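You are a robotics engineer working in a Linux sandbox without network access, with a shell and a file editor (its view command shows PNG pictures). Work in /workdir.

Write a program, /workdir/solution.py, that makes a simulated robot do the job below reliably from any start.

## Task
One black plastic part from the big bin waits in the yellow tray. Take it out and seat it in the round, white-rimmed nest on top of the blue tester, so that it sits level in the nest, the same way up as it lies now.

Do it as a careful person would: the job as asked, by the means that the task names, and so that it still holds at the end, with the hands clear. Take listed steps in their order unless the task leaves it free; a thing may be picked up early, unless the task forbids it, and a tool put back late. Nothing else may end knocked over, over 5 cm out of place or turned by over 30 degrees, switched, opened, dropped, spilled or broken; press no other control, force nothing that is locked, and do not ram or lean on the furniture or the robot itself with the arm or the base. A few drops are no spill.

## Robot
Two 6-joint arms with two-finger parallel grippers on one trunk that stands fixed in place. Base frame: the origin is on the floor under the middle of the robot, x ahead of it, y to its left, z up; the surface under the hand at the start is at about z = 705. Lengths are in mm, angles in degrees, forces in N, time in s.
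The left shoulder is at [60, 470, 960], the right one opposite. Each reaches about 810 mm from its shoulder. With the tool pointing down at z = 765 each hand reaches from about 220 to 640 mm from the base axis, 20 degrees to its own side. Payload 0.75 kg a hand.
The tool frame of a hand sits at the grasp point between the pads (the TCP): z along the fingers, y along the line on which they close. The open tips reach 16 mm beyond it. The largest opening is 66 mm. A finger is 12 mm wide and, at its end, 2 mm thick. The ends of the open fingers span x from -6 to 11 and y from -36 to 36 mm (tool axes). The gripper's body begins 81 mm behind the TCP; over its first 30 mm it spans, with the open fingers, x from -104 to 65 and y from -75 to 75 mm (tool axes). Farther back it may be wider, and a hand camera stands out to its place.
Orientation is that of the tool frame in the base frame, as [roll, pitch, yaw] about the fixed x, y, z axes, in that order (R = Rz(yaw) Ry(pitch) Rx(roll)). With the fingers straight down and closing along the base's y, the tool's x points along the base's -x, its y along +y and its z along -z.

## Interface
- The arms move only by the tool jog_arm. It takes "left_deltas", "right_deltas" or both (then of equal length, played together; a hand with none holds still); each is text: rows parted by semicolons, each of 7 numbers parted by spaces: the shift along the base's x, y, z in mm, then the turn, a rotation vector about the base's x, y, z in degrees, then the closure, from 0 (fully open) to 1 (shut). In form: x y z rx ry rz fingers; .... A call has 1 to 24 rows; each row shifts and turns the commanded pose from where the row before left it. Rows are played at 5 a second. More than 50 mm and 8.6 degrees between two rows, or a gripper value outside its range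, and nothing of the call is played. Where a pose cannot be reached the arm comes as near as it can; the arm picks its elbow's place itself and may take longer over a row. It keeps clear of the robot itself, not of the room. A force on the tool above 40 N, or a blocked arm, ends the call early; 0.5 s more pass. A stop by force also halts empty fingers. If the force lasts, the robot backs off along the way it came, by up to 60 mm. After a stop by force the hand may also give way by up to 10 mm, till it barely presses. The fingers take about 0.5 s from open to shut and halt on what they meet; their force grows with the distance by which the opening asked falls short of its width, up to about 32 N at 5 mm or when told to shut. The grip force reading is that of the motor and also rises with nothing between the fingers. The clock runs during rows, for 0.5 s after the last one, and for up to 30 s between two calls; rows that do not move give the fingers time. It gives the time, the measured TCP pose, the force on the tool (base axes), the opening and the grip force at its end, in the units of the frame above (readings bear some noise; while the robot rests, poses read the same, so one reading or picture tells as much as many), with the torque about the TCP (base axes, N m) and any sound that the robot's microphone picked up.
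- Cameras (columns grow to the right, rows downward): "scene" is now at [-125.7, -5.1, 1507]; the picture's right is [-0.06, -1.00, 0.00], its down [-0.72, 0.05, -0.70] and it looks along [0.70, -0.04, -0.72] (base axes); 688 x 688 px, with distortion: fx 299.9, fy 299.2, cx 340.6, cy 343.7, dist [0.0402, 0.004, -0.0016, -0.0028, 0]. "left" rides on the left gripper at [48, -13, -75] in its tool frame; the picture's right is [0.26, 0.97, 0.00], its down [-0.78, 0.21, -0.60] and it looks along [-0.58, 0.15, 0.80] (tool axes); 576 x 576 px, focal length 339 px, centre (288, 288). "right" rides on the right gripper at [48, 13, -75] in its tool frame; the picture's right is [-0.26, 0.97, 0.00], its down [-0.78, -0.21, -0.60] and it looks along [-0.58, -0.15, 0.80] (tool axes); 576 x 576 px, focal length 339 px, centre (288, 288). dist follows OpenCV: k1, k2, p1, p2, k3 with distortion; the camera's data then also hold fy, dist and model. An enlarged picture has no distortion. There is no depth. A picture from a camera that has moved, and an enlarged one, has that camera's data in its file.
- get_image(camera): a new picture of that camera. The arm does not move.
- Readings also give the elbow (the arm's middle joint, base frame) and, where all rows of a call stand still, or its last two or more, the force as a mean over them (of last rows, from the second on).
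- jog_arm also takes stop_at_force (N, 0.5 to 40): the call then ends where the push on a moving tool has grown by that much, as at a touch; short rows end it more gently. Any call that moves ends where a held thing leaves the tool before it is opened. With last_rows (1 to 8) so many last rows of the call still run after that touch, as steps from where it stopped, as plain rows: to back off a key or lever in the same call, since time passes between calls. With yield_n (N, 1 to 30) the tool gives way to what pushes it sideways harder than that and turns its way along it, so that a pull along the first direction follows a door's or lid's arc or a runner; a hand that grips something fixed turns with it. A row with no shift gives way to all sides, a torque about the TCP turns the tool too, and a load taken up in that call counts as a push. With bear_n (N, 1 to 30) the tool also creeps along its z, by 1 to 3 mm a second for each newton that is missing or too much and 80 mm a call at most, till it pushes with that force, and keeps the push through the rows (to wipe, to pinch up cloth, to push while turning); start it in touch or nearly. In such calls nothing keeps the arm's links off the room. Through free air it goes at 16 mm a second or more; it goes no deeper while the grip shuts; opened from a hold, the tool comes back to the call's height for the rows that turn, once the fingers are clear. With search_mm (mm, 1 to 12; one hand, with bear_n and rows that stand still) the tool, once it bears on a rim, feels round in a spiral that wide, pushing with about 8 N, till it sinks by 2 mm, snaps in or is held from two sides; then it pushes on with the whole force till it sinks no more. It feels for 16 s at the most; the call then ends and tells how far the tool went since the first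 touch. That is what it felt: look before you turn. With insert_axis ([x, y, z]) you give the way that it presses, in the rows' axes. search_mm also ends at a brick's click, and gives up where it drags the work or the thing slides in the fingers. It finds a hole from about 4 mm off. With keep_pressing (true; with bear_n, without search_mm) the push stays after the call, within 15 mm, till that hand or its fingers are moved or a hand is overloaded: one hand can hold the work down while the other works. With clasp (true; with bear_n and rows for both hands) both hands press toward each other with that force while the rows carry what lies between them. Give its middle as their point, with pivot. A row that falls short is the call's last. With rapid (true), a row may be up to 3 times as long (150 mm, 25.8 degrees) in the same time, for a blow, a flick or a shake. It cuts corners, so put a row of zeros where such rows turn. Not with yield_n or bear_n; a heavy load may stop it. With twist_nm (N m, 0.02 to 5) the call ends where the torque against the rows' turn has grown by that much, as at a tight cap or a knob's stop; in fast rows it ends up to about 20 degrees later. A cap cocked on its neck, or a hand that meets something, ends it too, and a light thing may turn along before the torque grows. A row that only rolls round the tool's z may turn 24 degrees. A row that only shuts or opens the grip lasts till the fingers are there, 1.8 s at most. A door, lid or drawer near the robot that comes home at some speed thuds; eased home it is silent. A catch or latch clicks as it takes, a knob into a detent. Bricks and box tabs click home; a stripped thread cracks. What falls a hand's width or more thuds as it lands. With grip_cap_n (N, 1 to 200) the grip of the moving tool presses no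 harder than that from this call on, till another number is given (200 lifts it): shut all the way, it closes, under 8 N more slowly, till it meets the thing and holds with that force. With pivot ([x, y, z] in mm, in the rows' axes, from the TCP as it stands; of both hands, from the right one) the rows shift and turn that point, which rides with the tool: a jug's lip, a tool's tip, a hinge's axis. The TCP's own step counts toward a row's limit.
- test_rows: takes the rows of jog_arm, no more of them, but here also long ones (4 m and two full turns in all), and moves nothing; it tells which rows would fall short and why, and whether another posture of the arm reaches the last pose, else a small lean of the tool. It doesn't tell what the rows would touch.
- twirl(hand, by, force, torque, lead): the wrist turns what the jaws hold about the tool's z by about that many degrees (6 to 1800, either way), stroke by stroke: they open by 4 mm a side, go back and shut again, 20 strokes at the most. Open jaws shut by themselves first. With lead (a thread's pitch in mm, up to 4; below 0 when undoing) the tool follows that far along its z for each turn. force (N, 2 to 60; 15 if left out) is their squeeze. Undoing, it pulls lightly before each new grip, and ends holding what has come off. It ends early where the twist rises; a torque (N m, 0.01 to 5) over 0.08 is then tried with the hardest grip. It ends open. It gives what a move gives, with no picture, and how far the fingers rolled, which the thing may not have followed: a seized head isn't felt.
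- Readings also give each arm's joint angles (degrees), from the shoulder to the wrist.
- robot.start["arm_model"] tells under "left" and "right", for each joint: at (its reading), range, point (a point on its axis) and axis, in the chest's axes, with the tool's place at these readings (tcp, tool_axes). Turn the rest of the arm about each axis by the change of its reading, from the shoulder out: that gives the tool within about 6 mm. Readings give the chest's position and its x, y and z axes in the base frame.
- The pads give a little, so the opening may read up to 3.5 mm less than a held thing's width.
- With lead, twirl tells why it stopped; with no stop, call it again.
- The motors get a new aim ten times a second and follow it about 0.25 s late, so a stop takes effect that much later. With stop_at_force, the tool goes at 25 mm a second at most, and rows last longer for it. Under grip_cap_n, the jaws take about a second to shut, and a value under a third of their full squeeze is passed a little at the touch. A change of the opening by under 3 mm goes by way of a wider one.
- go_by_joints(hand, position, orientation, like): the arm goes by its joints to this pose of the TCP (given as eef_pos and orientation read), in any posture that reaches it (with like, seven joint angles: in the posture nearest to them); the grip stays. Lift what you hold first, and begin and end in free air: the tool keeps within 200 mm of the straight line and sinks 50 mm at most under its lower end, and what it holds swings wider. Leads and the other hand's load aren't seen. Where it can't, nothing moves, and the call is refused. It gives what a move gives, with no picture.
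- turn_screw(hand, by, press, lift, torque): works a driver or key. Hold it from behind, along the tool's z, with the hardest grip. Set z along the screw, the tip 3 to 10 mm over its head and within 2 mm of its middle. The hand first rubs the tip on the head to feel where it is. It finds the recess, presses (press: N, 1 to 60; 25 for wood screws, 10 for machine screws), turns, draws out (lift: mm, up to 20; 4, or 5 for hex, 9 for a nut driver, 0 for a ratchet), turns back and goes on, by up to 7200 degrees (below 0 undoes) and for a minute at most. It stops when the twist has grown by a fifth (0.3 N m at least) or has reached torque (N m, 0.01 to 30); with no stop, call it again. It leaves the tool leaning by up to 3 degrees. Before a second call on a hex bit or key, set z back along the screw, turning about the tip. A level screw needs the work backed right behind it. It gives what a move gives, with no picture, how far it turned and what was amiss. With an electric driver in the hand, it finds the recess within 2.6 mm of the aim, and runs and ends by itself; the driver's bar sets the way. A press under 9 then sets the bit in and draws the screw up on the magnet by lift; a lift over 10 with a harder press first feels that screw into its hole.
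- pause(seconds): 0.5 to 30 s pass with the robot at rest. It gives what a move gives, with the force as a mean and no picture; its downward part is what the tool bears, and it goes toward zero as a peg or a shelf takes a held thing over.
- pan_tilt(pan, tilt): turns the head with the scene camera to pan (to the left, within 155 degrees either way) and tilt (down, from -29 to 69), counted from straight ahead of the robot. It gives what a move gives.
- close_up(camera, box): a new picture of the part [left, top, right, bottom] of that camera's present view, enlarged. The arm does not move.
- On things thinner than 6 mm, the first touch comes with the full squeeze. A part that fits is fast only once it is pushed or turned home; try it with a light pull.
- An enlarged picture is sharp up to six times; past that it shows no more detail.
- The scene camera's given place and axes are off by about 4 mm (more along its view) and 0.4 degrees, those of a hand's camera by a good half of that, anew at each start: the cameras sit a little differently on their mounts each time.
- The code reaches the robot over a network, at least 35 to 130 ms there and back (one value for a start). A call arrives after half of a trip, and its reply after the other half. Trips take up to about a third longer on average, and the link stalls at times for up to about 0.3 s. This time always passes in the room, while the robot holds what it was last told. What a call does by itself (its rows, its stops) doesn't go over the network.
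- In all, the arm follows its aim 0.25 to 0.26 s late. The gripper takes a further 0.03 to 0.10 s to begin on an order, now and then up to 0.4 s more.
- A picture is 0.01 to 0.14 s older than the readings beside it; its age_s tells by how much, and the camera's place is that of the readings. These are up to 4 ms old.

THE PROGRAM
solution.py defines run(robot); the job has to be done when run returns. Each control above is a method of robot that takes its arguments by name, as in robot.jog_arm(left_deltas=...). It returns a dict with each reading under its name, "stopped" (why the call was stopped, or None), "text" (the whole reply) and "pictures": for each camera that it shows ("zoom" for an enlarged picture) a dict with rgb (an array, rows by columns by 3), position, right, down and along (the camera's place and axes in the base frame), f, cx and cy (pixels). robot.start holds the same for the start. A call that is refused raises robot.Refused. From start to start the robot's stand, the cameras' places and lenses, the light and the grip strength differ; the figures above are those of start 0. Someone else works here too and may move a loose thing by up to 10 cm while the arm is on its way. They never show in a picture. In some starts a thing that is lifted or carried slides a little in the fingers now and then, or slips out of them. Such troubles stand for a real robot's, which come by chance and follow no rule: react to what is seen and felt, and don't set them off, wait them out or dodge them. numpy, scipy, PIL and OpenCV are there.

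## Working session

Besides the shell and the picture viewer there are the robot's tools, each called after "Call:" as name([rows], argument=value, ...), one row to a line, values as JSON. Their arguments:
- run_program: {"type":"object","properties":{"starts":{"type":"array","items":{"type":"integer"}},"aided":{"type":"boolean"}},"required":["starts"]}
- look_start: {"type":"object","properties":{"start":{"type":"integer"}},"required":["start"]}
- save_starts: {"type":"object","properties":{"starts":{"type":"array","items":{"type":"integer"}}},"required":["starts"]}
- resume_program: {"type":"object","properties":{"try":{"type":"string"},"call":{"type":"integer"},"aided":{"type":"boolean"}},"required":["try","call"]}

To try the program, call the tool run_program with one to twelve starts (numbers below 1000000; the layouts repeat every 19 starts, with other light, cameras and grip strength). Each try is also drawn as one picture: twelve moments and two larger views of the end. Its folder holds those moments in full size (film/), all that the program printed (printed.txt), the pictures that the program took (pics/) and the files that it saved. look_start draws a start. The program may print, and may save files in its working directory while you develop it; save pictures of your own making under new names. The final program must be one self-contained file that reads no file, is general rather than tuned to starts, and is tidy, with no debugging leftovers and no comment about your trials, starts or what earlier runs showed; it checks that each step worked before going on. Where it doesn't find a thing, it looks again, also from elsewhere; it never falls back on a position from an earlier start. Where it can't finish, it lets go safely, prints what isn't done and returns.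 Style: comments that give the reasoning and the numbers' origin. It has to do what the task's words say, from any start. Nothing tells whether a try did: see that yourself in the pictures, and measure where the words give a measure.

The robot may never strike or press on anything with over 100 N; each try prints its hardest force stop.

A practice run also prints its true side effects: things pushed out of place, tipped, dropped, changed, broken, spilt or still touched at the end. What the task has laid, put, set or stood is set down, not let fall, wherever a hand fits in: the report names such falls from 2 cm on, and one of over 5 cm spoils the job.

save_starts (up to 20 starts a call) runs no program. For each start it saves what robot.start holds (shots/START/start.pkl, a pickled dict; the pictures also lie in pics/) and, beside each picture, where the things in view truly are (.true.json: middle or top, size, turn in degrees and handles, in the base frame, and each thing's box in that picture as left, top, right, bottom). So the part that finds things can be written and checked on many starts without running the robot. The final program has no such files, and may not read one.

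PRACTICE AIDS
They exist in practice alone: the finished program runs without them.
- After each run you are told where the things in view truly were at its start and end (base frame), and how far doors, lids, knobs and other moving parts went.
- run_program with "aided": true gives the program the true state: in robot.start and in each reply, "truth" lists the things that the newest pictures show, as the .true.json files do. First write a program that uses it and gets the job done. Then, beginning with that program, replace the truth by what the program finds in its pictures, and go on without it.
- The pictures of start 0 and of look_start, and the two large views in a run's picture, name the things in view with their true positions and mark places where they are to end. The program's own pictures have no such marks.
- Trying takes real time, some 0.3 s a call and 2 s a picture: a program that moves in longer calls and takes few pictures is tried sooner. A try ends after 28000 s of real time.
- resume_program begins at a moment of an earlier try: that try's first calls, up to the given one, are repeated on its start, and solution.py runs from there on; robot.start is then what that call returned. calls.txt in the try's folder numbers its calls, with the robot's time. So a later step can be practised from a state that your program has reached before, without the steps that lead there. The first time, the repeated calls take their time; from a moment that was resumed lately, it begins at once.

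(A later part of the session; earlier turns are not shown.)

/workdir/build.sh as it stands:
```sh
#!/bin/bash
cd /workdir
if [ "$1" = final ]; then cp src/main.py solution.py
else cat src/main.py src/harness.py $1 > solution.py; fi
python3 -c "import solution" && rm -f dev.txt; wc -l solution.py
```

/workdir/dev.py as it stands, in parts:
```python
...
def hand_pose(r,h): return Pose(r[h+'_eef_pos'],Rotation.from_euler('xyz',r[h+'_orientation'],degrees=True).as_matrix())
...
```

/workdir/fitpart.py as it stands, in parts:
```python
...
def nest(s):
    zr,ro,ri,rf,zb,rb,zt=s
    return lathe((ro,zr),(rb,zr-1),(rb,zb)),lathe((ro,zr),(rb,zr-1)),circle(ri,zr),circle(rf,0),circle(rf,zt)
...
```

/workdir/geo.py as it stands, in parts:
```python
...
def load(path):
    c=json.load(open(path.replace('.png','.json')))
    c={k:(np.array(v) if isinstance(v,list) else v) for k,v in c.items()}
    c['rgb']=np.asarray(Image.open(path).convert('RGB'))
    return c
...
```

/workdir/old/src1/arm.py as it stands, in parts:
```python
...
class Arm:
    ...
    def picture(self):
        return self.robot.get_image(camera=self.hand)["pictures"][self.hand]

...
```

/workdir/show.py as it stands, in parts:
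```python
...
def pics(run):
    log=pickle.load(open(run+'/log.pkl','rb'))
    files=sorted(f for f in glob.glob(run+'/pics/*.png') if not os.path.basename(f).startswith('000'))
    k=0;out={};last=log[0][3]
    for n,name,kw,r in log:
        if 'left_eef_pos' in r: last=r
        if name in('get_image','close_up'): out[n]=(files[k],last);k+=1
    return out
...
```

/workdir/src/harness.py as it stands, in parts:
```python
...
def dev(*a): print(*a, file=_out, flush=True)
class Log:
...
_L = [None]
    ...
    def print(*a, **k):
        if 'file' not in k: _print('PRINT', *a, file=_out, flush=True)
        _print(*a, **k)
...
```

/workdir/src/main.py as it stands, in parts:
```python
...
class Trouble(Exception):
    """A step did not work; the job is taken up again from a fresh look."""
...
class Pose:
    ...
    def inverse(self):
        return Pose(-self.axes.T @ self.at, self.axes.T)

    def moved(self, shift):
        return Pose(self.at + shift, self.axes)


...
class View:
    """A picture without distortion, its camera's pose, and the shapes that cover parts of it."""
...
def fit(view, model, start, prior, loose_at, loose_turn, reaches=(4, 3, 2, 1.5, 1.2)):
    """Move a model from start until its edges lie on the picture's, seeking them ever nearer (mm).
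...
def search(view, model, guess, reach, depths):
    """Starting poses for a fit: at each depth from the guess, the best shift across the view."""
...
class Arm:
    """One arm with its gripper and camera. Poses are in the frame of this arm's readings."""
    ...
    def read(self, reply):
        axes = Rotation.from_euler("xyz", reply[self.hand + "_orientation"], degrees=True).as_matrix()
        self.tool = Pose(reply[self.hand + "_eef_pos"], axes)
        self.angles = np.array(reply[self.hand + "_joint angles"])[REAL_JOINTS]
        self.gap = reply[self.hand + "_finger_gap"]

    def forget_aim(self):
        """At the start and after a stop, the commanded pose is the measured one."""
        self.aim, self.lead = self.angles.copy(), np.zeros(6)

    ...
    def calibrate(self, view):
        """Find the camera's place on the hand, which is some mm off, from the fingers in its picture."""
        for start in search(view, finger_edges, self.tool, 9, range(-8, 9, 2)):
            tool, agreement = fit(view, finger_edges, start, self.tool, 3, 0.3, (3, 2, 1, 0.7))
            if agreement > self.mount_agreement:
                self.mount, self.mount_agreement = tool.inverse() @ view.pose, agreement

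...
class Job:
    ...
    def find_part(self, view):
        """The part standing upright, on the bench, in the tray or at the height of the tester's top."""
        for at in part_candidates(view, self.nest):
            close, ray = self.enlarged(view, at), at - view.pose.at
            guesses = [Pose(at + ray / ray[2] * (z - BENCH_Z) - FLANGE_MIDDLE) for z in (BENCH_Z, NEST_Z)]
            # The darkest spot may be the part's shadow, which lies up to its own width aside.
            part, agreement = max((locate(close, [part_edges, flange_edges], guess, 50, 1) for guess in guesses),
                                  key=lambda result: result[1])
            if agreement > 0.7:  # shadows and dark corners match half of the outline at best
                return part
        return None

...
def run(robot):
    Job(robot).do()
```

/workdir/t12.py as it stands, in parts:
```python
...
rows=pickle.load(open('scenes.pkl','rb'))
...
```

View /workdir/pics/m.png

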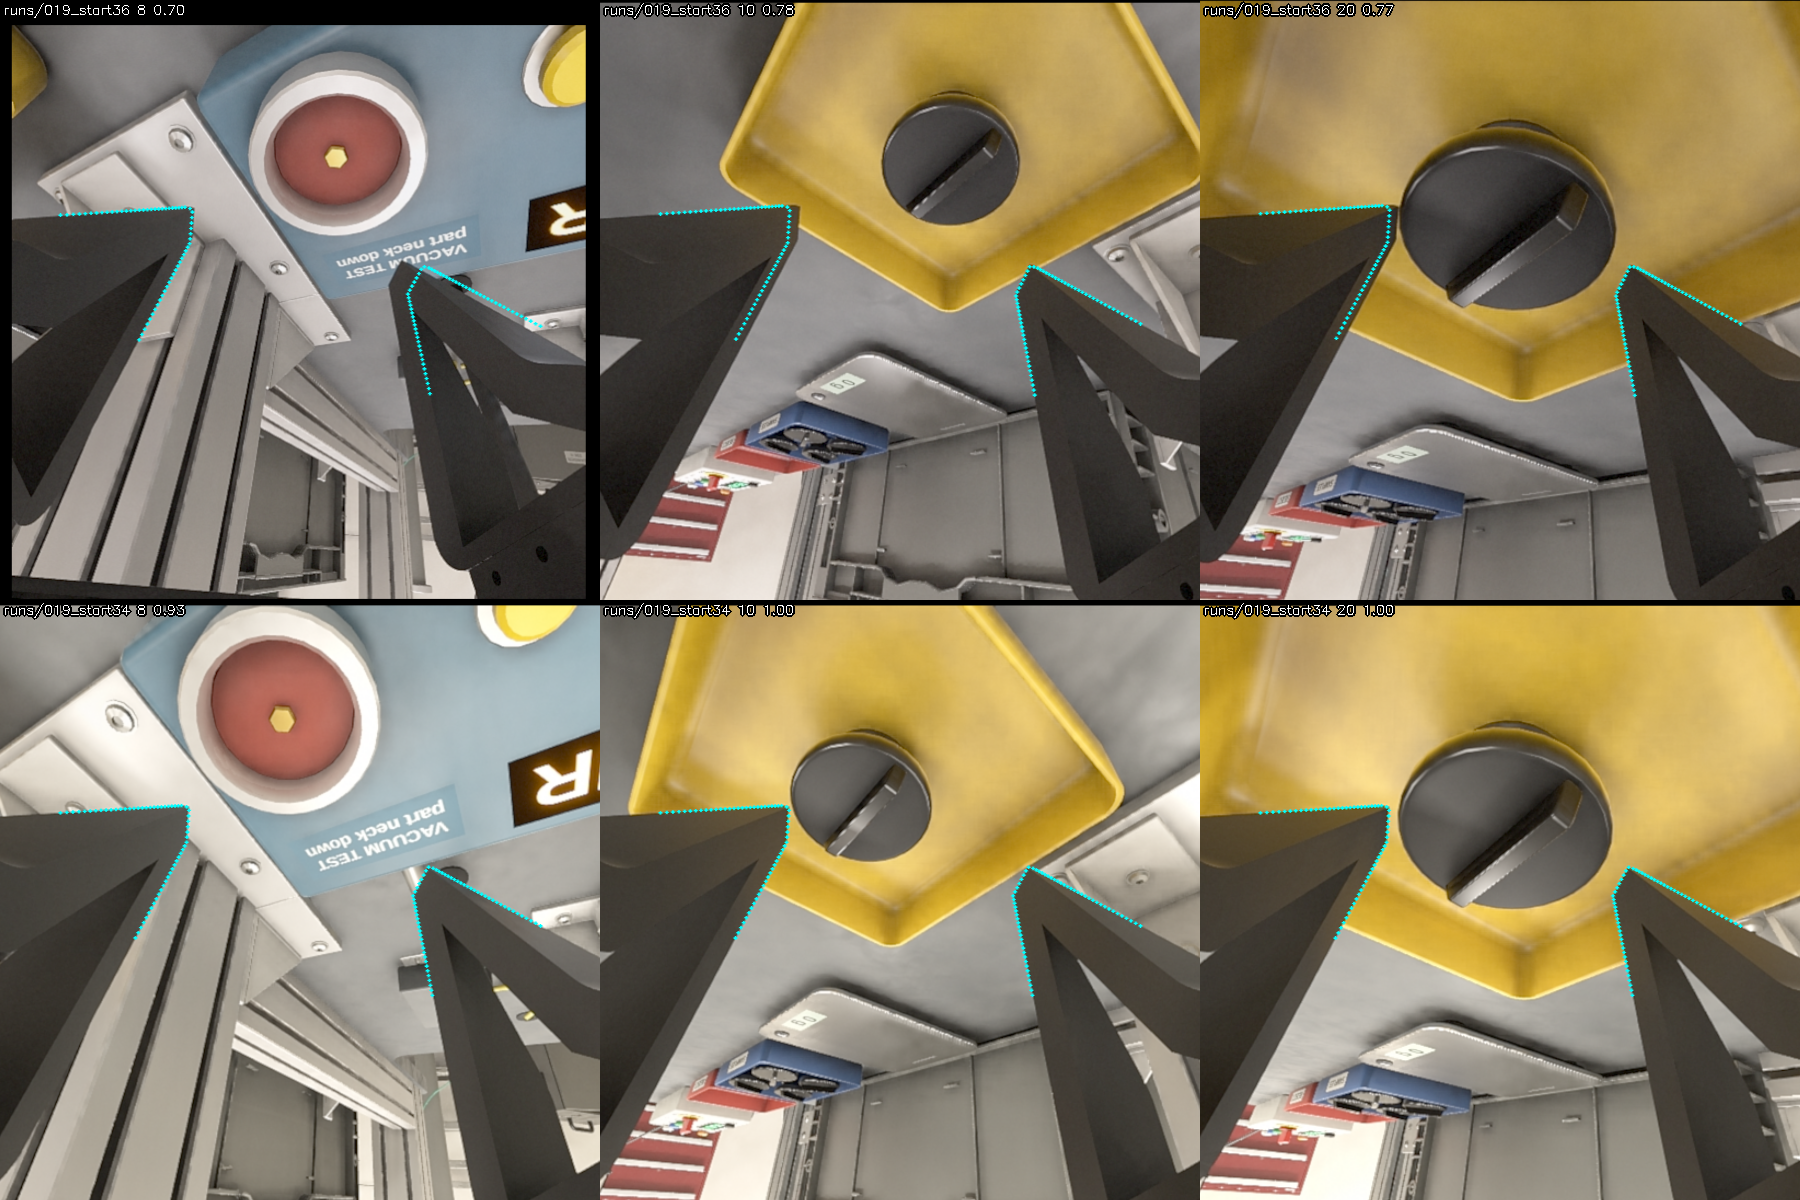

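```bash
cd /workdir && cat > t15.py <<'E'
from show import *
from multiprocessing import Pool
import time
def cal(v,tool,depths,reach,loose):
    best=(-1,)
    for start in search(v, finger_edges, tool, reach, depths):
        t,a=fit(v, finger_edges, start, tool, loose, 0.3, (3, 2, 1, 0.7))
        if a>best[0]: best=(a,t)
    return best[0],(best[1].inverse()@v.pose).at
def one(run):
    P=pics(run);out=''
    for n in [n for n in P if 'left' in P[n][0] and P[n][1]['left_finger_gap']>65][:2]:
        f,r=P[n];v=View(geo.load(f));tool=hand_pose(r,'left')
        a=cal(v,tool,range(-8,9,2),9,3);t=time.process_time();b=cal(v,tool,range(-18,19,2),12,5)
        out+=' | %.2f %s -> %.2f %s'%(a[0],a[1].round(1),b[0],b[1].round(1))
    return run[5:]+out+' %.1fs'%(time.process_time()-t)
if __name__=='__main__':
    with Pool(4) as p:
        for l in p.map(one,sorted(glob.glob('runs/01[459]*'))): print(l)
E
timeout 570 python3 t15.py
```

```text
014_start2 | 0.90 [ 48.9 -17.1 -78.9] -> 0.91 [ 48.9 -17.1 -79. ] | 0.99 [ 48.9 -17.2 -78.9] -> 0.99 [ 48.9 -17.2 -78.9] 0.2s
014_start3 | 0.92 [ 42.4 -12.1 -73.3] -> 0.93 [ 42.4 -12.2 -73.3] | 0.96 [ 42.4 -12.4 -73.3] -> 0.97 [ 42.4 -12.4 -73.3] 0.2s
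014_start8 | 0.93 [ 47.8 -13.  -74.9] -> 0.94 [ 47.8 -13.  -74.9] | 1.00 [ 47.9 -13.  -74.9] -> 1.00 [ 47.9 -13.  -74.9] 0.2s
015_start18 | 0.98 [ 46.8 -15.2 -76.3] -> 0.98 [ 46.8 -15.2 -76.4] | 1.00 [ 46.9 -15.1 -76.2] -> 1.00 [ 46.9 -15.  -76.3] 0.2s
015_start19 | 1.00 [ 49.  -13.2 -71.2] -> 1.00 [ 49.  -13.2 -71.2] | 0.96 [ 49.1 -13.2 -71.2] -> 0.96 [ 49.1 -13.2 -71.2] 0.2s
015_start20 | 0.91 [ 48.6 -11.4 -78. ] -> 0.91 [ 48.7 -11.4 -78. ] | 1.00 [ 48.6 -11.5 -78. ] -> 1.00 [ 48.6 -11.4 -78.1] 0.2s
015_start21 | 0.96 [ 50.1 -14.7 -77.3] -> 0.96 [ 50.1 -14.7 -77.4] | 0.99 [ 50.  -14.8 -77.4] -> 1.00 [ 50.  -14.7 -77.4] 0.2s
015_start22 | 0.93 [ 47.1 -10.8 -73.5] -> 0.93 [ 47.1 -10.8 -73.5] | 1.00 [ 47.1 -10.8 -73.5] -> 1.00 [ 47.1 -10.8 -73.5] 0.2s
015_start23 | 0.88 [ 49.1 -14.1 -76.2] -> 0.88 [ 49.1 -14.1 -76.2] | 0.99 [ 49.2 -14.2 -76.1] -> 0.99 [ 49.2 -14.2 -76.1] 0.2s
015_start24 | 0.93 [ 46.4 -12.2 -78.4] -> 0.93 [ 46.4 -12.2 -78.4] | 0.99 [ 46.3 -12.  -78.1] -> 1.00 [ 46.4 -12.2 -78.5] 0.2s
015_start25 | 0.94 [ 46.9 -13.2 -71.3] -> 0.94 [ 46.9 -13.3 -71.3] | 0.99 [ 46.9 -13.1 -71.4] -> 0.99 [ 46.9 -13.2 -71.3] 0.2s
015_start26 | 0.92 [ 49.1 -11.  -74.6] -> 0.92 [ 49.1 -11.  -74.6] | 0.98 [ 49.  -11.  -74.7] -> 0.98 [ 49.  -11.  -74.8] 0.2s
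015_start27 | 0.91 [ 47.9 -10.6 -76.4] -> 0.91 [ 47.8 -10.4 -76. ] | 1.00 [ 47.9 -10.5 -76.4] -> 1.00 [ 47.9 -10.5 -76.5] 0.2s
015_start28 | 0.94 [ 42.9 -12.6 -71.1] -> 0.94 [ 42.8 -12.6 -71. ] | 0.97 [ 42.9 -12.6 -71.1] -> 0.98 [ 42.9 -12.6 -71.1] 0.2s
015_start29 | 0.95 [ 50.4 -12.7 -77.1] -> 0.95 [ 50.4 -12.7 -77.1] | 1.00 [ 50.4 -12.6 -77.2] -> 1.00 [ 50.4 -12.6 -77.2] 0.2s
019_start31 | 0.95 [ 45.2 -11.8 -73. ] -> 0.95 [ 45.2 -11.8 -72.9] | 0.99 [ 45.2 -11.7 -73.1] -> 1.00 [ 45.2 -11.7 -73.1] 0.2s
019_start32 | 0.97 [ 48.2 -11.4 -75.1] -> 0.97 [ 48.2 -11.4 -75.1] | 0.98 [ 48.2 -11.4 -75.2] -> 0.98 [ 48.2 -11.4 -75.2] 0.2s
019_start33 | 0.94 [ 49.5 -12.5 -74.1] -> 0.94 [ 49.5 -12.5 -74.1] | 0.98 [ 49.4 -12.6 -74.3] -> 0.98 [ 49.4 -12.6 -74.2] 0.2s
019_start34 | 0.93 [ 48.  -12.4 -77.1] -> 0.93 [ 48.  -12.4 -77.1] | 1.00 [ 47.9 -12.5 -77.1] -> 1.00 [ 48.  -12.5 -77.1] 0.2s
019_start35 | 0.94 [ 46.2 -13.1 -75. ] -> 0.94 [ 46.2 -13.1 -75. ] | 0.99 [ 46.2 -13.  -75. ] -> 0.99 [ 46.2 -13.  -75. ] 0.2s
019_start36 | 0.70 [ 45.3 -14.6 -70.9] -> 0.93 [ 50.1 -12.7 -82.2] | 0.78 [ 48.8 -11.  -78. ] -> 1.00 [ 50.  -12.6 -82.3] 0.2s
019_start37 | 0.94 [ 47.1 -13.6 -72.2] -> 0.94 [ 47.1 -13.6 -72.1] | 0.98 [ 47.  -13.6 -72.2] -> 0.98 [ 47.  -13.6 -72.1] 0.2s
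019_start38 | 0.99 [ 49.9 -12.2 -73.3] -> 0.99 [ 49.9 -12.2 -73.5] | 0.97 [ 49.9 -12.3 -73.3] -> 0.97 [ 49.9 -12.3 -73.3] 0.2s
019_start39 | 0.99 [ 47.7 -13.6 -76.5] -> 0.99 [ 47.7 -13.6 -76.6] | 0.99 [ 47.7 -13.6 -76.7] -> 0.99 [ 47.7 -13.6 -76.7] 0.2s
019_start40 | 0.90 [ 47.1 -14.  -72.8] -> 0.90 [ 47.1 -14.  -72.7] | 0.99 [ 47.1 -13.9 -72.8] -> 1.00 [ 47.1 -13.9 -72.7] 0.2s
019_start41 | 0.90 [ 46.9 -11.6 -74.9] -> 0.91 [ 46.9 -11.6 -74.9] | 0.99 [ 46.9 -11.7 -74.9] -> 1.00 [ 46.9 -11.7 -74.9] 0.2s
019_start42 | 0.97 [ 49.6 -11.5 -77.8] -> 0.97 [ 49.6 -11.5 -77.8] | 1.00 [ 49.5 -11.5 -77.9] -> 1.00 [ 49.6 -11.5 -77.9] 0.2s
```

```bash
cd /workdir && python3 - <<'E'
p='src/main.py';s=open(p).read()
def rep(a,b):
    global s
    assert s.count(a)==1,a
    s=s.replace(a,b)
rep('''        """Find the camera's place on the hand, which is some mm off, from the fingers in its picture."""
        for start in search(view, finger_edges, self.tool, 9, range(-8, 9, 2)):
            tool, agreement = fit(view, finger_edges, start, self.tool, 3, 0.3, (3, 2, 1, 0.7))
''','''        """Find the camera's place on the hand from the fingers in its picture.

        That place is given to about 2.5 mm, and worse along the view; the search covers five times that.
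        """
        for start in search(view, finger_edges, self.tool, 12, range(-18, 19, 2)):
            tool, agreement = fit(view, finger_edges, start, self.tool, 5, 0.3, (3, 2, 1, 0.7))
''')
open(p,'w').write(s)
E
cat > src/exp3.py <<'E'

# let the part fall once, at a set share of the way from the grip to the nest
_play = Arm.play
_st = {'armed': None}
def play(s, rows):
    a = _st['armed']
    if a is not None and s.closure == 1 and s.gap > 40:
        for k, r in enumerate(rows):
            _st['way'] += np.linalg.norm(r[:3])
            if _st['way'] > a:
                _st['armed'] = None
                cl = [1] * len(rows); rows = list(rows) + [np.zeros(6)] * 6; cl += [1] * 6
                for j in range(k, k + 3): cl[j] = 0
                for f in range(0, len(rows), 24):
                    reply = s.robot.jog_arm(**{s.hand + '_deltas': '; '.join(' '.join('%.3f' % v for v in (*q, c)) for q, c in zip(rows[f:f + 24], cl[f:f + 24]))})
                    s.read(reply)
                    if reply['stopped']: s.forget_aim(); dev('DROPPED stop', _L[0].T['part']['centre'], _L[0].T['part']['tilt']); raise Trouble(reply['stopped'])
                dev('DROPPED', _L[0].T['part']['centre'], _L[0].T['part']['tilt'])
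                return
    _play(s, rows)
Arm.play = play
ATTEMPTS = 3
_do = Job.do
def do(job):
    seed = int(abs(job.robot.start['left_eef_pos'][0]) * 10 + job.robot.start['head pan, tilt'][0] * 10)
    _st['armed'] = np.random.default_rng(seed).uniform(20, 380); _st['way'] = 0
    dev('SCENARIO drop at', _st['armed'])
    _do(job)
    dev('SCENARIO end', _L[0].T['part']['centre'], _L[0].T['part']['tilt'])
Job.do = do
E
python3 -c "
import pickle;print([k for k in pickle.load(open('shots/0/start.pkl','rb'))])"; ./build.sh src/exp3.py
```

```text
['stopped', 'text', 'time_s', 'left_eef_pos', 'left_orientation', 'left_force', 'left_torque', 'left_finger_gap', 'left_grasp_force', 'left_joint angles', 'left_elbow', 'right_eef_pos', 'right_orientation', 'right_force', 'right_torque', 'right_finger_gap', 'right_grasp_force', 'right_joint angles', 'right_elbow', 'chest position', 'chest axes', 'head pan, tilt', 'pictures', 'arm_model']
1017 solution.py
```

Call:
run_program(starts=[0,1,2,3,4,5,6,7,8,9], aided=true)

```text
start 0: the program ran to its end; ended at 105 s after 64 calls; force stops 0; side effects: none; picture: runs/020_start0/film.png
truly, at the start (base frame, mm): black plastic part middle [340.0, -140.0, 729.0], turned -90.0 degrees; tester nest top [485.0, 55.0, 748.0], turned -90.0 degrees; yellow test button middle [485.0, 135.0, 752.0], slid to -0.0 (shut 0.0, open 4.0); tester air valve middle [488.0, 220.0, 758.0], turned to 0.0 degrees (shut 0.0, open 90.0); yellow tray middle [340.0, -140.0, 722.0], turned -90.0 degrees; parts scale tare button middle [452.0, -475.0, 724.0], slid to -0.0 (shut 0.0, open 2.0); parts scale middle [538.0, -420.0, 714.0], turned -90.0 degrees; green tray middle [540.0, 385.0, 722.0], turned -90.0 degrees
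truly, at the end (base frame, mm): black plastic part middle [485.0, 54.0, 768.0], turned -82.0 degrees; tester nest top [485.0, 55.0, 748.0], turned -90.0 degrees; tester air valve middle [488.0, 220.0, 758.0], turned to 0.0 degrees (shut 0.0, open 90.0); yellow tray middle [340.0, -140.0, 722.0], turned -90.0 degrees; parts scale middle [538.0, -420.0, 714.0], turned -90.0 degrees; green tray middle [540.0, 385.0, 722.0], turned -90.0 degrees; yellow test button middle [485.0, 135.0, 752.0], slid to -0.0 (shut 0.0, open 4.0); black plastic part middle [502.0, -598.0, 729.0], turned -70.0 degrees
truly, parts that move: yellow test button slides from 0 (shut) to 4 (open) mm: -0 at the start, -0 to -0 on the way, -0 at the end; tester air valve turns from 0 (shut) to 90 (open) degrees: 0 at the start, 0 to 0 on the way, 0 at the end; parts scale tare button slides from 0 (shut) to 2 (open) mm: -0 at the start, -0 to -0 on the way, -0 at the end
Trouble: the fingers are empty
Done: the part sits level in the nest.

start 1: the program ran to its end; ended at 98 s after 67 calls; force stops 0; side effects: none; picture: runs/020_start1/film.png
truly, at the start (base frame, mm): black plastic part middle [290.0, -40.0, 729.0], turned -90.0 degrees; tester nest top [435.0, 155.0, 748.0], turned -90.0 degrees; tester air valve middle [438.0, 320.0, 758.0], turned to 0.0 degrees (shut 0.0, open 90.0); yellow test button middle [435.0, 235.0, 752.0], slid to -0.0 (shut 0.0, open 4.0); green tray middle [490.0, 485.0, 722.0], turned -90.0 degrees; yellow tray middle [290.0, -40.0, 722.0], turned -90.0 degrees; parts scale middle [488.0, -320.0, 714.0], turned -90.0 degrees; parts scale tare button middle [402.0, -375.0, 724.0], slid to -0.0 (shut 0.0, open 2.0); yellow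 patch lead middle [783.0, 253.0, 709.0]
truly, at the end (base frame, mm): black plastic part middle [437.0, 155.0, 768.0], turned -92.0 degrees; tester nest top [435.0, 155.0, 748.0], turned -90.0 degrees; tester air valve middle [438.0, 320.0, 758.0], turned to 0.0 degrees (shut 0.0, open 90.0); parts scale tare button middle [402.0, -375.0, 724.0], slid to -0.0 (shut 0.0, open 2.0); yellow test button middle [435.0, 235.0, 752.0], slid to -0.0 (shut 0.0, open 4.0); black plastic part middle [452.0, -498.0, 729.0], turned -70.0 degrees; parts scale middle [488.0, -320.0, 714.0], turned -90.0 degrees; green tray middle [490.0, 485.0, 722.0], turned -90.0 degrees; black plastic part middle [526.0, -500.0, 729.0], turned 30.0 degrees; black plastic part middle [450.0, -590.0, 729.0], turned -20.0 degrees; blue tray middle [490.0, -545.0, 722.0], turned -90.0 degrees; cracked plastic part middle [525.0, -588.0, 729.0], turned -20.0 degrees; yellow tray middle [290.0, -40.0, 722.0], turned -90.0 degrees
truly, parts that move: tester air valve turns from 0 (shut) to 90 (open) degrees: 0 at the start, 0 to 0 on the way, 0 at the end; yellow test button slides from 0 (shut) to 4 (open) mm: -0 at the start, -0 to -0 on the way, -0 at the end; parts scale tare button slides from 0 (shut) to 2 (open) mm: -0 at the start, -0 to -0 on the way, -0 at the end
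Trouble: the fingers are empty
Done: the part sits level in the nest.

start 2: the program ran to its end; ended at 100 s after 63 calls; force stops 0; side effects: none; picture: runs/020_start2/film.png
truly, at the start (base frame, mm): black plastic part middle [340.0, -90.0, 729.0], turned -90.0 degrees; tester nest top [485.0, 105.0, 748.0], turned -90.0 degrees; yellow test button middle [485.0, 185.0, 752.0], slid to -0.0 (shut 0.0, open 4.0); tester air valve middle [488.0, 270.0, 758.0], turned to 0.0 degrees (shut 0.0, open 90.0); yellow tray middle [340.0, -90.0, 722.0], turned -90.0 degrees; green tray middle [540.0, 435.0, 722.0], turned -90.0 degrees; parts scale tare button middle [452.0, -425.0, 724.0], slid to -0.0 (shut 0.0, open 2.0); parts scale middle [538.0, -370.0, 714.0], turned -90.0 degrees
truly, at the end (base frame, mm): black plastic part middle [482.0, 106.0, 768.0], turned -89.0 degrees; tester nest top [485.0, 105.0, 748.0], turned -90.0 degrees; parts scale tare button middle [452.0, -425.0, 724.0], slid to -0.0 (shut 0.0, open 2.0); tester air valve middle [488.0, 270.0, 758.0], turned to 0.0 degrees (shut 0.0, open 90.0); yellow test button middle [485.0, 185.0, 752.0], slid to -0.0 (shut 0.0, open 4.0); parts scale middle [538.0, -370.0, 714.0], turned -90.0 degrees; black plastic part middle [502.0, -548.0, 729.0], turned -70.0 degrees; green tray middle [540.0, 435.0, 722.0], turned -90.0 degrees; yellow tray middle [340.0, -90.0, 722.0], turned -90.0 degrees; black plastic part middle [576.0, -550.0, 729.0], turned 30.0 degrees; black plastic part middle [500.0, -640.0, 729.0], turned -20.0 degrees; blue tray middle [540.0, -595.0, 722.0], turned -90.0 degrees
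truly, parts that move: yellow test button slides from 0 (shut) to 4 (open) mm: -0 at the start, -0 to -0 on the way, -0 at the end; tester air valve turns from 0 (shut) to 90 (open) degrees: 0 at the start, 0 to 0 on the way, 0 at the end; parts scale tare button slides from 0 (shut) to 2 (open) mm: -0 at the start, -0 to -0 on the way, -0 at the end
Trouble: the fingers are empty
Done: the part sits level in the nest.

start 3: the program ran to its end; ended at 102 s after 64 calls; force stops 0; side effects: none; picture: runs/020_start3/film.png
truly, at the start (base frame, mm): black plastic part middle [390.0, -90.0, 729.0], turned -90.0 degrees; tester nest top [535.0, 105.0, 748.0], turned -90.0 degrees; yellow tray middle [390.0, -90.0, 722.0], turned -90.0 degrees; yellow test button middle [535.0, 185.0, 752.0], slid to -0.0 (shut 0.0, open 4.0); tester air valve middle [538.0, 270.0, 758.0], turned to 0.0 degrees (shut 0.0, open 90.0); green tray middle [590.0, 435.0, 722.0], turned -90.0 degrees; parts scale tare button middle [502.0, -425.0, 724.0], slid to -0.0 (shut 0.0, open 2.0)
truly, at the end (base frame, mm): black plastic part middle [534.0, 106.0, 768.0], turned -86.0 degrees; tester nest top [535.0, 105.0, 748.0], turned -90.0 degrees; parts scale tare button middle [502.0, -425.0, 724.0], slid to -0.0 (shut 0.0, open 2.0); tester air valve middle [538.0, 270.0, 758.0], turned to 0.0 degrees (shut 0.0, open 90.0); yellow test button middle [535.0, 185.0, 752.0], slid to -0.0 (shut 0.0, open 4.0); yellow tray middle [390.0, -90.0, 722.0], turned -90.0 degrees; parts scale middle [588.0, -370.0, 714.0], turned -90.0 degrees; green tray middle [590.0, 435.0, 722.0], turned -90.0 degrees
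truly, parts that move: yellow test button slides from 0 (shut) to 4 (open) mm: -0 at the start, -0 to -0 on the way, -0 at the end; tester air valve turns from 0 (shut) to 90 (open) degrees: 0 at the start, 0 to 0 on the way, 0 at the end; parts scale tare button slides from 0 (shut) to 2 (open) mm: -0 at the start, -0 to -0 on the way, -0 at the end
Trouble: the fingers are empty
Done: the part sits level in the nest.

start 4: the program ran to its end; ended at 106 s after 64 calls; force stops 0; side effects: none; picture: runs/020_start4/film.png
truly, at the start (base frame, mm): black plastic part middle [340.0, -140.0, 729.0], turned -90.0 degrees; tester nest top [485.0, 55.0, 748.0], turned -90.0 degrees; yellow tray middle [340.0, -140.0, 722.0], turned -90.0 degrees; yellow test button middle [485.0, 135.0, 752.0], slid to -0.0 (shut 0.0, open 4.0); tester air valve middle [488.0, 220.0, 758.0], turned to 0.0 degrees (shut 0.0, open 90.0)
truly, at the end (base frame, mm): black plastic part middle [484.0, 53.0, 768.0], turned -64.0 degrees; tester nest top [485.0, 55.0, 748.0], turned -90.0 degrees; parts scale tare button middle [452.0, -475.0, 724.0], slid to -0.0 (shut 0.0, open 2.0); tester air valve middle [488.0, 220.0, 758.0], turned to 0.0 degrees (shut 0.0, open 90.0); yellow tray middle [340.0, -140.0, 722.0], turned -90.0 degrees; parts scale middle [538.0, -420.0, 714.0], turned -90.0 degrees; green tray middle [540.0, 385.0, 722.0], turned -90.0 degrees; yellow test button middle [485.0, 135.0, 752.0], slid to -0.0 (shut 0.0, open 4.0); black plastic part middle [502.0, -598.0, 729.0], turned -70.0 degrees
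truly, parts that move: yellow test button slides from 0 (shut) to 4 (open) mm: -0 at the start, -0 to -0 on the way, -0 at the end; tester air valve turns from 0 (shut) to 90 (open) degrees: 0 at the start, 0 to 0 on the way, 0 at the end; parts scale tare button slides from 0 (shut) to 2 (open) mm: -0 at the start, -0 to -0 on the way, -0 at the end
Trouble: the fingers are empty
Done: the part sits level in the nest.

start 5: the program ran to its end; ended at 100 s after 66 calls; force stops 0; side effects: none; picture: runs/020_start5/film.png
truly, at the start (base frame, mm): black plastic part middle [290.0, -40.0, 729.0], turned -90.0 degrees; tester nest top [435.0, 155.0, 748.0], turned -90.0 degrees; yellow test button middle [435.0, 235.0, 752.0], slid to -0.0 (shut 0.0, open 4.0); tester air valve middle [438.0, 320.0, 758.0], turned to 0.0 degrees (shut 0.0, open 90.0); yellow tray middle [290.0, -40.0, 722.0], turned -90.0 degrees; green tray middle [490.0, 485.0, 722.0], turned -90.0 degrees; parts scale middle [488.0, -320.0, 714.0], turned -90.0 degrees; parts scale tare button middle [402.0, -375.0, 724.0], slid to -0.0 (shut 0.0, open 2.0)
truly, at the end (base frame, mm): black plastic part middle [433.0, 156.0, 768.0], turned -103.0 degrees; tester nest top [435.0, 155.0, 748.0], turned -90.0 degrees; tester air valve middle [438.0, 320.0, 758.0], turned to 0.0 degrees (shut 0.0, open 90.0); parts scale tare button middle [402.0, -375.0, 724.0], slid to -0.0 (shut 0.0, open 2.0); yellow test button middle [435.0, 235.0, 752.0], slid to -0.0 (shut 0.0, open 4.0); black plastic part middle [452.0, -498.0, 729.0], turned -70.0 degrees; parts scale middle [488.0, -320.0, 714.0], turned -90.0 degrees; green tray middle [490.0, 485.0, 722.0],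 turned -90.0 degrees; black plastic part middle [526.0, -500.0, 729.0], turned 30.0 degrees; black plastic part middle [450.0, -590.0, 729.0], turned -20.0 degrees; blue tray middle [490.0, -545.0, 722.0], turned -90.0 degrees; cracked plastic part middle [525.0, -588.0, 729.0], turned -20.0 degrees; yellow tray middle [290.0, -40.0, 722.0], turned -90.0 degrees
truly, parts that move: yellow test button slides from 0 (shut) to 4 (open) mm: -0 at the start, -0 to -0 on the way, -0 at the end; tester air valve turns from 0 (shut) to 90 (open) degrees: 0 at the start, 0 to 0 on the way, 0 at the end; parts scale tare button slides from 0 (shut) to 2 (open) mm: -0 at the start, -0 to -0 on the way, -0 at the end
Trouble: the fingers are empty
Done: the part sits level in the nest.

start 6: the program ran to its end; ended at 155 s after 86 calls; force stops 0; side effects: none; picture: runs/020_start6/film.png
truly, at the start (base frame, mm): black plastic part middle [340.0, -90.0, 729.0], turned -90.0 degrees; tester nest top [485.0, 105.0, 748.0], turned -90.0 degrees; yellow tray middle [340.0, -90.0, 722.0], turned -90.0 degrees; yellow test button middle [485.0, 185.0, 752.0], slid to -0.0 (shut 0.0, open 4.0); tester air valve middle [488.0, 270.0, 758.0], turned to 0.0 degrees (shut 0.0, open 90.0); parts scale tare button middle [452.0, -425.0, 724.0], slid to -0.0 (shut 0.0, open 2.0); parts scale middle [538.0, -370.0, 714.0], turned -90.0 degrees
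truly, at the end (base frame, mm): black plastic part middle [364.0, 130.0, 725.0], turned 46.0 degrees; tester nest top [485.0, 105.0, 748.0], turned -90.0 degrees; parts scale tare button middle [452.0, -425.0, 724.0], slid to -0.0 (shut 0.0, open 2.0); tester air valve middle [488.0, 270.0, 758.0], turned to 0.0 degrees (shut 0.0, open 90.0); yellow test button middle [485.0, 185.0, 752.0], slid to -0.0 (shut 0.0, open 4.0); parts scale middle [538.0, -370.0, 714.0], turned -90.0 degrees; green tray middle [540.0, 435.0, 722.0], turned -90.0 degrees; black plastic part middle [502.0, -548.0, 729.0], turned -70.0 degrees; yellow tray middle [340.0, -90.0, 722.0], turned -90.0 degrees; black plastic part middle [576.0, -550.0, 729.0], turned 30.0 degrees; black plastic part middle [500.0, -640.0, 729.0], turned -20.0 degrees; blue tray middle [540.0, -595.0, 722.0], turned -90.0 degrees
truly, parts that move: yellow test button slides from 0 (shut) to 4 (open) mm: -0 at the start, -0 to -0 on the way, -0 at the end; tester air valve turns from 0 (shut) to 90 (open) degrees: 0 at the start, 0 to 0 on the way, 0 at the end; parts scale tare button slides from 0 (shut) to 2 (open) mm: -0 at the start, -0 to -0 on the way, -0 at the end
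Trouble: the fingers are empty
Trouble: no upright part is in sight
Trouble: no upright part is in sight
Not done: the part is not seen seated in the nest. Last trouble: no upright part is in sight

start 7: the program ran to its end; ended at 108 s after 71 calls; force stops 0; side effects: none; picture: runs/020_start7/film.png
truly, at the start (base frame, mm): black plastic part middle [390.0, -90.0, 729.0], turned -90.0 degrees; tester nest top [535.0, 105.0, 748.0], turned -90.0 degrees; yellow test button middle [535.0, 185.0, 752.0], slid to -0.0 (shut 0.0, open 4.0); tester air valve middle [538.0, 270.0, 758.0], turned to 0.0 degrees (shut 0.0, open 90.0); yellow tray middle [390.0, -90.0, 722.0], turned -90.0 degrees; green tray middle [590.0, 435.0, 722.0], turned -90.0 degrees
truly, at the end (base frame, mm): black plastic part middle [533.0, 105.0, 768.0], turned -87.0 degrees; tester nest top [535.0, 105.0, 748.0], turned -90.0 degrees; parts scale tare button middle [502.0, -425.0, 724.0], slid to -0.0 (shut 0.0, open 2.0); tester air valve middle [538.0, 270.0, 758.0], turned to 0.0 degrees (shut 0.0, open 90.0); yellow test button middle [535.0, 185.0, 752.0], slid to -0.0 (shut 0.0, open 4.0); yellow tray middle [390.0, -90.0, 722.0], turned -90.0 degrees; parts scale middle [588.0, -370.0, 714.0], turned -90.0 degrees; green tray middle [590.0, 435.0, 722.0], turned -90.0 degrees; black plastic part middle [552.0, -548.0, 729.0], turned -70.0 degrees
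truly, parts that move: yellow test button slides from 0 (shut) to 4 (open) mm: -0 at the start, -0 to -0 on the way, -0 at the end; tester air valve turns from 0 (shut) to 90 (open) degrees: 0 at the start, 0 to 0 on the way, 0 at the end; parts scale tare button slides from 0 (shut) to 2 (open) mm: -0 at the start, -0 to -0 on the way, -0 at the end
Trouble: the fingers are empty
Done: the part sits level in the nest.

start 8: the program ran to its end; ended at 148 s after 85 calls; force stops 0; side effects: none; picture: runs/020_start8/film.png
truly, at the start (base frame, mm): black plastic part middle [340.0, -140.0, 729.0], turned -90.0 degrees; tester nest top [485.0, 55.0, 748.0], turned -90.0 degrees; yellow test button middle [485.0, 135.0, 752.0], slid to -0.0 (shut 0.0, open 4.0); tester air valve middle [488.0, 220.0, 758.0], turned to 0.0 degrees (shut 0.0, open 90.0); yellow tray middle [340.0, -140.0, 722.0], turned -90.0 degrees; parts scale tare button middle [452.0, -475.0, 724.0], slid to -0.0 (shut 0.0, open 2.0); parts scale middle [538.0, -420.0, 714.0], turned -90.0 degrees; green tray middle [540.0, 385.0, 722.0], turned -90.0 degrees
truly, at the end (base frame, mm): black plastic part middle [336.0, -179.0, 737.0], turned -82.0 degrees; tester nest top [485.0, 55.0, 748.0], turned -90.0 degrees; parts scale tare button middle [452.0, -475.0, 724.0], slid to -0.0 (shut 0.0, open 2.0); tester air valve middle [488.0, 220.0, 758.0], turned to 0.0 degrees (shut 0.0, open 90.0); yellow tray middle [340.0, -140.0, 722.0], turned -90.0 degrees; parts scale middle [538.0, -420.0, 714.0], turned -90.0 degrees; green tray middle [540.0, 385.0, 722.0], turned -90.0 degrees; yellow test button middle [485.0, 135.0, 752.0], slid to -0.0 (shut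 0.0, open 4.0); black plastic part middle [502.0, -598.0, 729.0], turned -70.0 degrees; black plastic part middle [576.0, -600.0, 729.0], turned 30.0 degrees
truly, parts that move: yellow test button slides from 0 (shut) to 4 (open) mm: -0 at the start, -0 to -0 on the way, -0 at the end; tester air valve turns from 0 (shut) to 90 (open) degrees: 0 at the start, 0 to 0 on the way, 0 at the end; parts scale tare button slides from 0 (shut) to 2 (open) mm: -0 at the start, -0 to -0 on the way, -0 at the end
Trouble: the fingers are empty
Trouble: no upright part is in sight
Trouble: no upright part is in sight
Not done: the part is not seen seated in the nest. Last trouble: no upright part is in sight

start 9: the program ran to its end; ended at 103 s after 67 calls; force stops 0; side effects: none; picture: runs/020_start9/film.png
truly, at the start (base frame, mm): black plastic part middle [290.0, -40.0, 729.0], turned -90.0 degrees; tester nest top [435.0, 155.0, 748.0], turned -90.0 degrees; yellow tray middle [290.0, -40.0, 722.0], turned -90.0 degrees; tester air valve middle [438.0, 320.0, 758.0], turned to 0.0 degrees (shut 0.0, open 90.0); yellow test button middle [435.0, 235.0, 752.0], slid to -0.0 (shut 0.0, open 4.0); green tray middle [490.0, 485.0, 722.0], turned -90.0 degrees; parts scale middle [488.0, -320.0, 714.0], turned -90.0 degrees
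truly, at the end (base frame, mm): black plastic part middle [432.0, 156.0, 768.0], turned -87.0 degrees; tester nest top [435.0, 155.0, 748.0], turned -90.0 degrees; tester air valve middle [438.0, 320.0, 758.0], turned to 0.0 degrees (shut 0.0, open 90.0); parts scale tare button middle [402.0, -375.0, 724.0], slid to -0.0 (shut 0.0, open 2.0); yellow test button middle [435.0, 235.0, 752.0], slid to -0.0 (shut 0.0, open 4.0); black plastic part middle [452.0, -498.0, 729.0], turned -70.0 degrees; parts scale middle [488.0, -320.0, 714.0], turned -90.0 degrees; green tray middle [490.0, 485.0, 722.0], turned -90.0 degrees; black plastic part middle [526.0, -500.0, 729.0], turned 30.0 degrees; black plastic part middle [450.0, -590.0, 729.0], turned -20.0 degrees; blue tray middle [490.0, -545.0, 722.0], turned -90.0 degrees; cracked plastic part middle [525.0, -588.0, 729.0], turned -20.0 degrees; yellow tray middle [290.0, -40.0, 722.0], turned -90.0 degrees
truly, parts that move: tester air valve turns from 0 (shut) to 90 (open) degrees: 0 at the start, 0 to 0 on the way, 0 at the end; yellow test button slides from 0 (shut) to 4 (open) mm: -0 at the start, -0 to -0 on the way, -0 at the end; parts scale tare button slides from 0 (shut) to 2 (open) mm: -0 at the start, -0 to -0 on the way, -0 at the end
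Trouble: the fingers are empty
Done: the part sits level in the nest.
```

```bash
cd /workdir && grep -E "SCEN|DROP" runs/020*/dev.txt | cut -c10-120; for s in 6 8; do echo start $s; grep FIND runs/020_start$s/dev.txt | grep part_e | awk '{print $NF}' | sort -r | head -8 | tr '\n' ' '; done
```

```text
start0/dev.txt:SCENARIO drop at 92.59212248545684
start0/dev.txt:DROPPED [343.0, -150.0, 729.0] 0
start0/dev.txt:SCENARIO end [485.0, 54.0, 768.0] 0
start1/dev.txt:SCENARIO drop at 280.43689764303554
start1/dev.txt:DROPPED [319.0, 115.0, 725.0] 0
start1/dev.txt:SCENARIO end [437.0, 155.0, 768.0] 0
start2/dev.txt:SCENARIO drop at 339.8584276912265
start2/dev.txt:DROPPED [382.0, 102.0, 725.0] 0
start2/dev.txt:SCENARIO end [482.0, 106.0, 768.0] 0
start3/dev.txt:SCENARIO drop at 101.9169750239985
start3/dev.txt:DROPPED [393.0, -87.0, 729.0] 0
start3/dev.txt:SCENARIO end [534.0, 106.0, 768.0] 0
start4/dev.txt:SCENARIO drop at 90.98698926769886
start4/dev.txt:DROPPED [326.0, -153.0, 729.0] 0
start4/dev.txt:SCENARIO end [484.0, 53.0, 768.0] 0
start5/dev.txt:SCENARIO drop at 362.48116427566754
start5/dev.txt:DROPPED [358.0, 151.0, 725.0] 0
start5/dev.txt:SCENARIO end [433.0, 156.0, 768.0] 0
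start6/dev.txt:SCENARIO drop at 233.1187048426175
start6/dev.txt:DROPPED [364.0, 130.0, 725.0] 162
start6/dev.txt:SCENARIO end [364.0, 130.0, 725.0] 162
start7/dev.txt:SCENARIO drop at 277.68824460785663
start7/dev.txt:DROPPED [422.0, 52.0, 725.0] 0
start7/dev.txt:SCENARIO end [533.0, 105.0, 768.0] 0
start8/dev.txt:SCENARIO drop at 72.37554434167413
start8/dev.txt:DROPPED [336.0, -179.0, 737.0] 71
start8/dev.txt:SCENARIO end [336.0, -179.0, 737.0] 71
start9/dev.txt:SCENARIO drop at 82.91391218376741
start9/dev.txt:DROPPED [291.0, -40.0, 729.0] 0
start9/dev.txt:SCENARIO end [432.0, 156.0, 768.0] 0
start 6
1.00 1.00 0.64 0.63 0.63 0.59 0.59 0.59 start 8
1.00 1.00 0.67 0.65 0.61 0.61 0.61 0.61 
```

```bash
cd /workdir && python3 - <<'E'
p='src/main.py';s=open(p).read()
def rep(a,b):
    global s
    assert s.count(a)==1,a
    s=s.replace(a,b)
rep('''            if agreement > 0.7:  # shadows and dark corners match half of the outline at best
''','''            if agreement > 0.8:  # shadows match half of the outline at best, a tipped part two thirds
''')
open(p,'w').write(s)
E
cat > src/exp4.py <<'E'

# blind scene camera, a stale first find, and two false alarms about the seating
_views = Job.views
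_n = {'survey': 0, 'seated': 0}
def views(job):
    for v in _views(job):
        if v.covered or _n['survey'] > 2: yield v
Job.views = views
_survey = Job.survey
def survey(job):
    _n['survey'] += 1
    p = _survey(job)
    dev('SCENARIO survey', p.at, job.nest.at, job.tray.at)
    return p.moved([-40, 50, 0]) if _n['survey'] == 1 else p
Job.survey = survey
_seated = Job.is_seated
def is_seated(job, arm):
    _n['seated'] += 1
    r = _seated(job, arm); dev('SCENARIO seated', r, _L[0].T['part']['centre'], _L[0].T['part']['tilt'])
    return r and _n['seated'] > 2
Job.is_seated = is_seated
E
./build.sh src/exp4.py
```

```text
1008 solution.py
```

Call:
run_program(starts=[0,1,2,3], aided=true)

```text
start 0: the program ran to its end; ended at 168 s after 101 calls; force stops 0; side effects: none; picture: runs/021_start0/film.png
truly, at the start (base frame, mm): black plastic part middle [340.0, -140.0, 729.0], turned -90.0 degrees; tester nest top [485.0, 55.0, 748.0], turned -90.0 degrees; yellow test button middle [485.0, 135.0, 752.0], slid to -0.0 (shut 0.0, open 4.0); tester air valve middle [488.0, 220.0, 758.0], turned to 0.0 degrees (shut 0.0, open 90.0); yellow tray middle [340.0, -140.0, 722.0], turned -90.0 degrees; parts scale tare button middle [452.0, -475.0, 724.0], slid to -0.0 (shut 0.0, open 2.0); parts scale middle [538.0, -420.0, 714.0], turned -90.0 degrees; green tray middle [540.0, 385.0, 722.0], turned -90.0 degrees
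truly, at the end (base frame, mm): black plastic part middle [486.0, 53.0, 768.0], turned -64.0 degrees; tester nest top [485.0, 55.0, 748.0], turned -90.0 degrees; tester air valve middle [488.0, 220.0, 758.0], turned to 0.0 degrees (shut 0.0, open 90.0); yellow tray middle [340.0, -140.0, 722.0], turned -90.0 degrees; parts scale middle [538.0, -420.0, 714.0], turned -90.0 degrees; green tray middle [540.0, 385.0, 722.0], turned -90.0 degrees; yellow test button middle [485.0, 135.0, 752.0], slid to -0.0 (shut 0.0, open 4.0); black plastic part middle [502.0, -598.0, 729.0], turned -70.0 degrees; black plastic part middle [576.0, -600.0, 729.0], turned 30.0 degrees
truly, parts that move: yellow test button slides from 0 (shut) to 4 (open) mm: -0 at the start, -0 to -0 on the way, -0 at the end; tester air valve turns from 0 (shut) to 90 (open) degrees: 0 at the start, 0 to 0 on the way, 0 at the end; parts scale tare button slides from 0 (shut) to 2 (open) mm: -0 at the start, -0 to -0 on the way, -0 at the end
Trouble: the part has been moved
Done: the part sits level in the nest.

start 1: the program ran to its end; ended at 155 s after 96 calls; force stops 0; side effects: none; picture: runs/021_start1/film.png
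truly, at the start (base frame, mm): black plastic part middle [290.0, -40.0, 729.0], turned -90.0 degrees; tester nest top [435.0, 155.0, 748.0], turned -90.0 degrees; tester air valve middle [438.0, 320.0, 758.0], turned to 0.0 degrees (shut 0.0, open 90.0); yellow test button middle [435.0, 235.0, 752.0], slid to -0.0 (shut 0.0, open 4.0); green tray middle [490.0, 485.0, 722.0], turned -90.0 degrees; yellow tray middle [290.0, -40.0, 722.0], turned -90.0 degrees; parts scale middle [488.0, -320.0, 714.0], turned -90.0 degrees; parts scale tare button middle [402.0, -375.0, 724.0], slid to -0.0 (shut 0.0, open 2.0); yellow patch lead middle [783.0, 253.0, 709.0]
truly, at the end (base frame, mm): black plastic part middle [435.0, 155.0, 768.0], turned -64.0 degrees; tester nest top [435.0, 155.0, 748.0], turned -90.0 degrees; tester air valve middle [438.0, 320.0, 758.0], turned to 0.0 degrees (shut 0.0, open 90.0); parts scale tare button middle [402.0, -375.0, 724.0], slid to -0.0 (shut 0.0, open 2.0); yellow test button middle [435.0, 235.0, 752.0], slid to -0.0 (shut 0.0, open 4.0); black plastic part middle [452.0, -498.0, 729.0], turned -70.0 degrees; parts scale middle [488.0, -320.0, 714.0], turned -90.0 degrees; green tray middle [490.0, 485.0, 722.0], turned -90.0 degrees; black plastic part middle [526.0, -500.0, 729.0], turned 30.0 degrees; black plastic part middle [450.0, -590.0, 729.0], turned -20.0 degrees; blue tray middle [490.0, -545.0, 722.0], turned -90.0 degrees; cracked plastic part middle [525.0, -588.0, 729.0], turned -20.0 degrees; yellow tray middle [290.0, -40.0, 722.0], turned -90.0 degrees
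truly, parts that move: tester air valve turns from 0 (shut) to 90 (open) degrees: 0 at the start, 0 to 0 on the way, 0 at the end; yellow test button slides from 0 (shut) to 4 (open) mm: -0 at the start, -0 to -0 on the way, -0 at the end; parts scale tare button slides from 0 (shut) to 2 (open) mm: -0 at the start, -0 to -0 on the way, -0 at the end
Trouble: the part is not where it was last seen
Done: the part sits level in the nest.

start 2: the program ran to its end; ended at 164 s after 97 calls; force stops 0; side effects: none; picture: runs/021_start2/film.png
truly, at the start (base frame, mm): black plastic part middle [340.0, -90.0, 729.0], turned -90.0 degrees; tester nest top [485.0, 105.0, 748.0], turned -90.0 degrees; yellow test button middle [485.0, 185.0, 752.0], slid to -0.0 (shut 0.0, open 4.0); tester air valve middle [488.0, 270.0, 758.0], turned to 0.0 degrees (shut 0.0, open 90.0); yellow tray middle [340.0, -90.0, 722.0], turned -90.0 degrees; green tray middle [540.0, 435.0, 722.0], turned -90.0 degrees; parts scale tare button middle [452.0, -425.0, 724.0], slid to -0.0 (shut 0.0, open 2.0); parts scale middle [538.0, -370.0, 714.0], turned -90.0 degrees
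truly, at the end (base frame, mm): black plastic part middle [484.0, 105.0, 768.0], turned -63.0 degrees; tester nest top [485.0, 105.0, 748.0], turned -90.0 degrees; parts scale tare button middle [452.0, -425.0, 724.0], slid to -0.0 (shut 0.0, open 2.0); tester air valve middle [488.0, 270.0, 758.0], turned to 0.0 degrees (shut 0.0, open 90.0); yellow test button middle [485.0, 185.0, 752.0], slid to -0.0 (shut 0.0, open 4.0); parts scale middle [538.0, -370.0, 714.0], turned -90.0 degrees; black plastic part middle [502.0, -548.0, 729.0], turned -70.0 degrees; green tray middle [540.0, 435.0, 722.0], turned -90.0 degrees; yellow tray middle [340.0, -90.0, 722.0], turned -90.0 degrees; black plastic part middle [576.0, -550.0, 729.0], turned 30.0 degrees; black plastic part middle [500.0, -640.0, 729.0], turned -20.0 degrees; blue tray middle [540.0, -595.0, 722.0], turned -90.0 degrees
truly, parts that move: yellow test button slides from 0 (shut) to 4 (open) mm: -0 at the start, -0 to -0 on the way, -0 at the end; tester air valve turns from 0 (shut) to 90 (open) degrees: 0 at the start, 0 to 0 on the way, 0 at the end; parts scale tare button slides from 0 (shut) to 2 (open) mm: -0 at the start, -0 to -0 on the way, -0 at the end
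Trouble: the part is not where it was last seen
Done: the part sits level in the nest.

start 3: the program ran to its end; ended at 164 s after 98 calls; force stops 0; side effects: none; picture: runs/021_start3/film.png
truly, at the start (base frame, mm): black plastic part middle [390.0, -90.0, 729.0], turned -90.0 degrees; tester nest top [535.0, 105.0, 748.0], turned -90.0 degrees; yellow tray middle [390.0, -90.0, 722.0], turned -90.0 degrees; yellow test button middle [535.0, 185.0, 752.0], slid to -0.0 (shut 0.0, open 4.0); tester air valve middle [538.0, 270.0, 758.0], turned to 0.0 degrees (shut 0.0, open 90.0); green tray middle [590.0, 435.0, 722.0], turned -90.0 degrees; parts scale tare button middle [502.0, -425.0, 724.0], slid to -0.0 (shut 0.0, open 2.0)
truly, at the end (base frame, mm): black plastic part middle [536.0, 102.0, 768.0], turned -67.0 degrees; tester nest top [535.0, 105.0, 748.0], turned -90.0 degrees; parts scale tare button middle [502.0, -425.0, 724.0], slid to -0.0 (shut 0.0, open 2.0); tester air valve middle [538.0, 270.0, 758.0], turned to 0.0 degrees (shut 0.0, open 90.0); yellow test button middle [535.0, 185.0, 752.0], slid to -0.0 (shut 0.0, open 4.0); yellow tray middle [390.0, -90.0, 722.0], turned -90.0 degrees; parts scale middle [588.0, -370.0, 714.0], turned -90.0 degrees; green tray middle [590.0, 435.0, 722.0], turned -90.0 degrees
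truly, parts that move: yellow test button slides from 0 (shut) to 4 (open) mm: -0 at the start, -0 to -0 on the way, -0 at the end; tester air valve turns from 0 (shut) to 90 (open) degrees: 0 at the start, 0 to 0 on the way, 0 at the end; parts scale tare button slides from 0 (shut) to 2 (open) mm: -0 at the start, -0 to -0 on the way, -0 at the end
Trouble: the part is not where it was last seen
Done: the part sits level in the nest.
```

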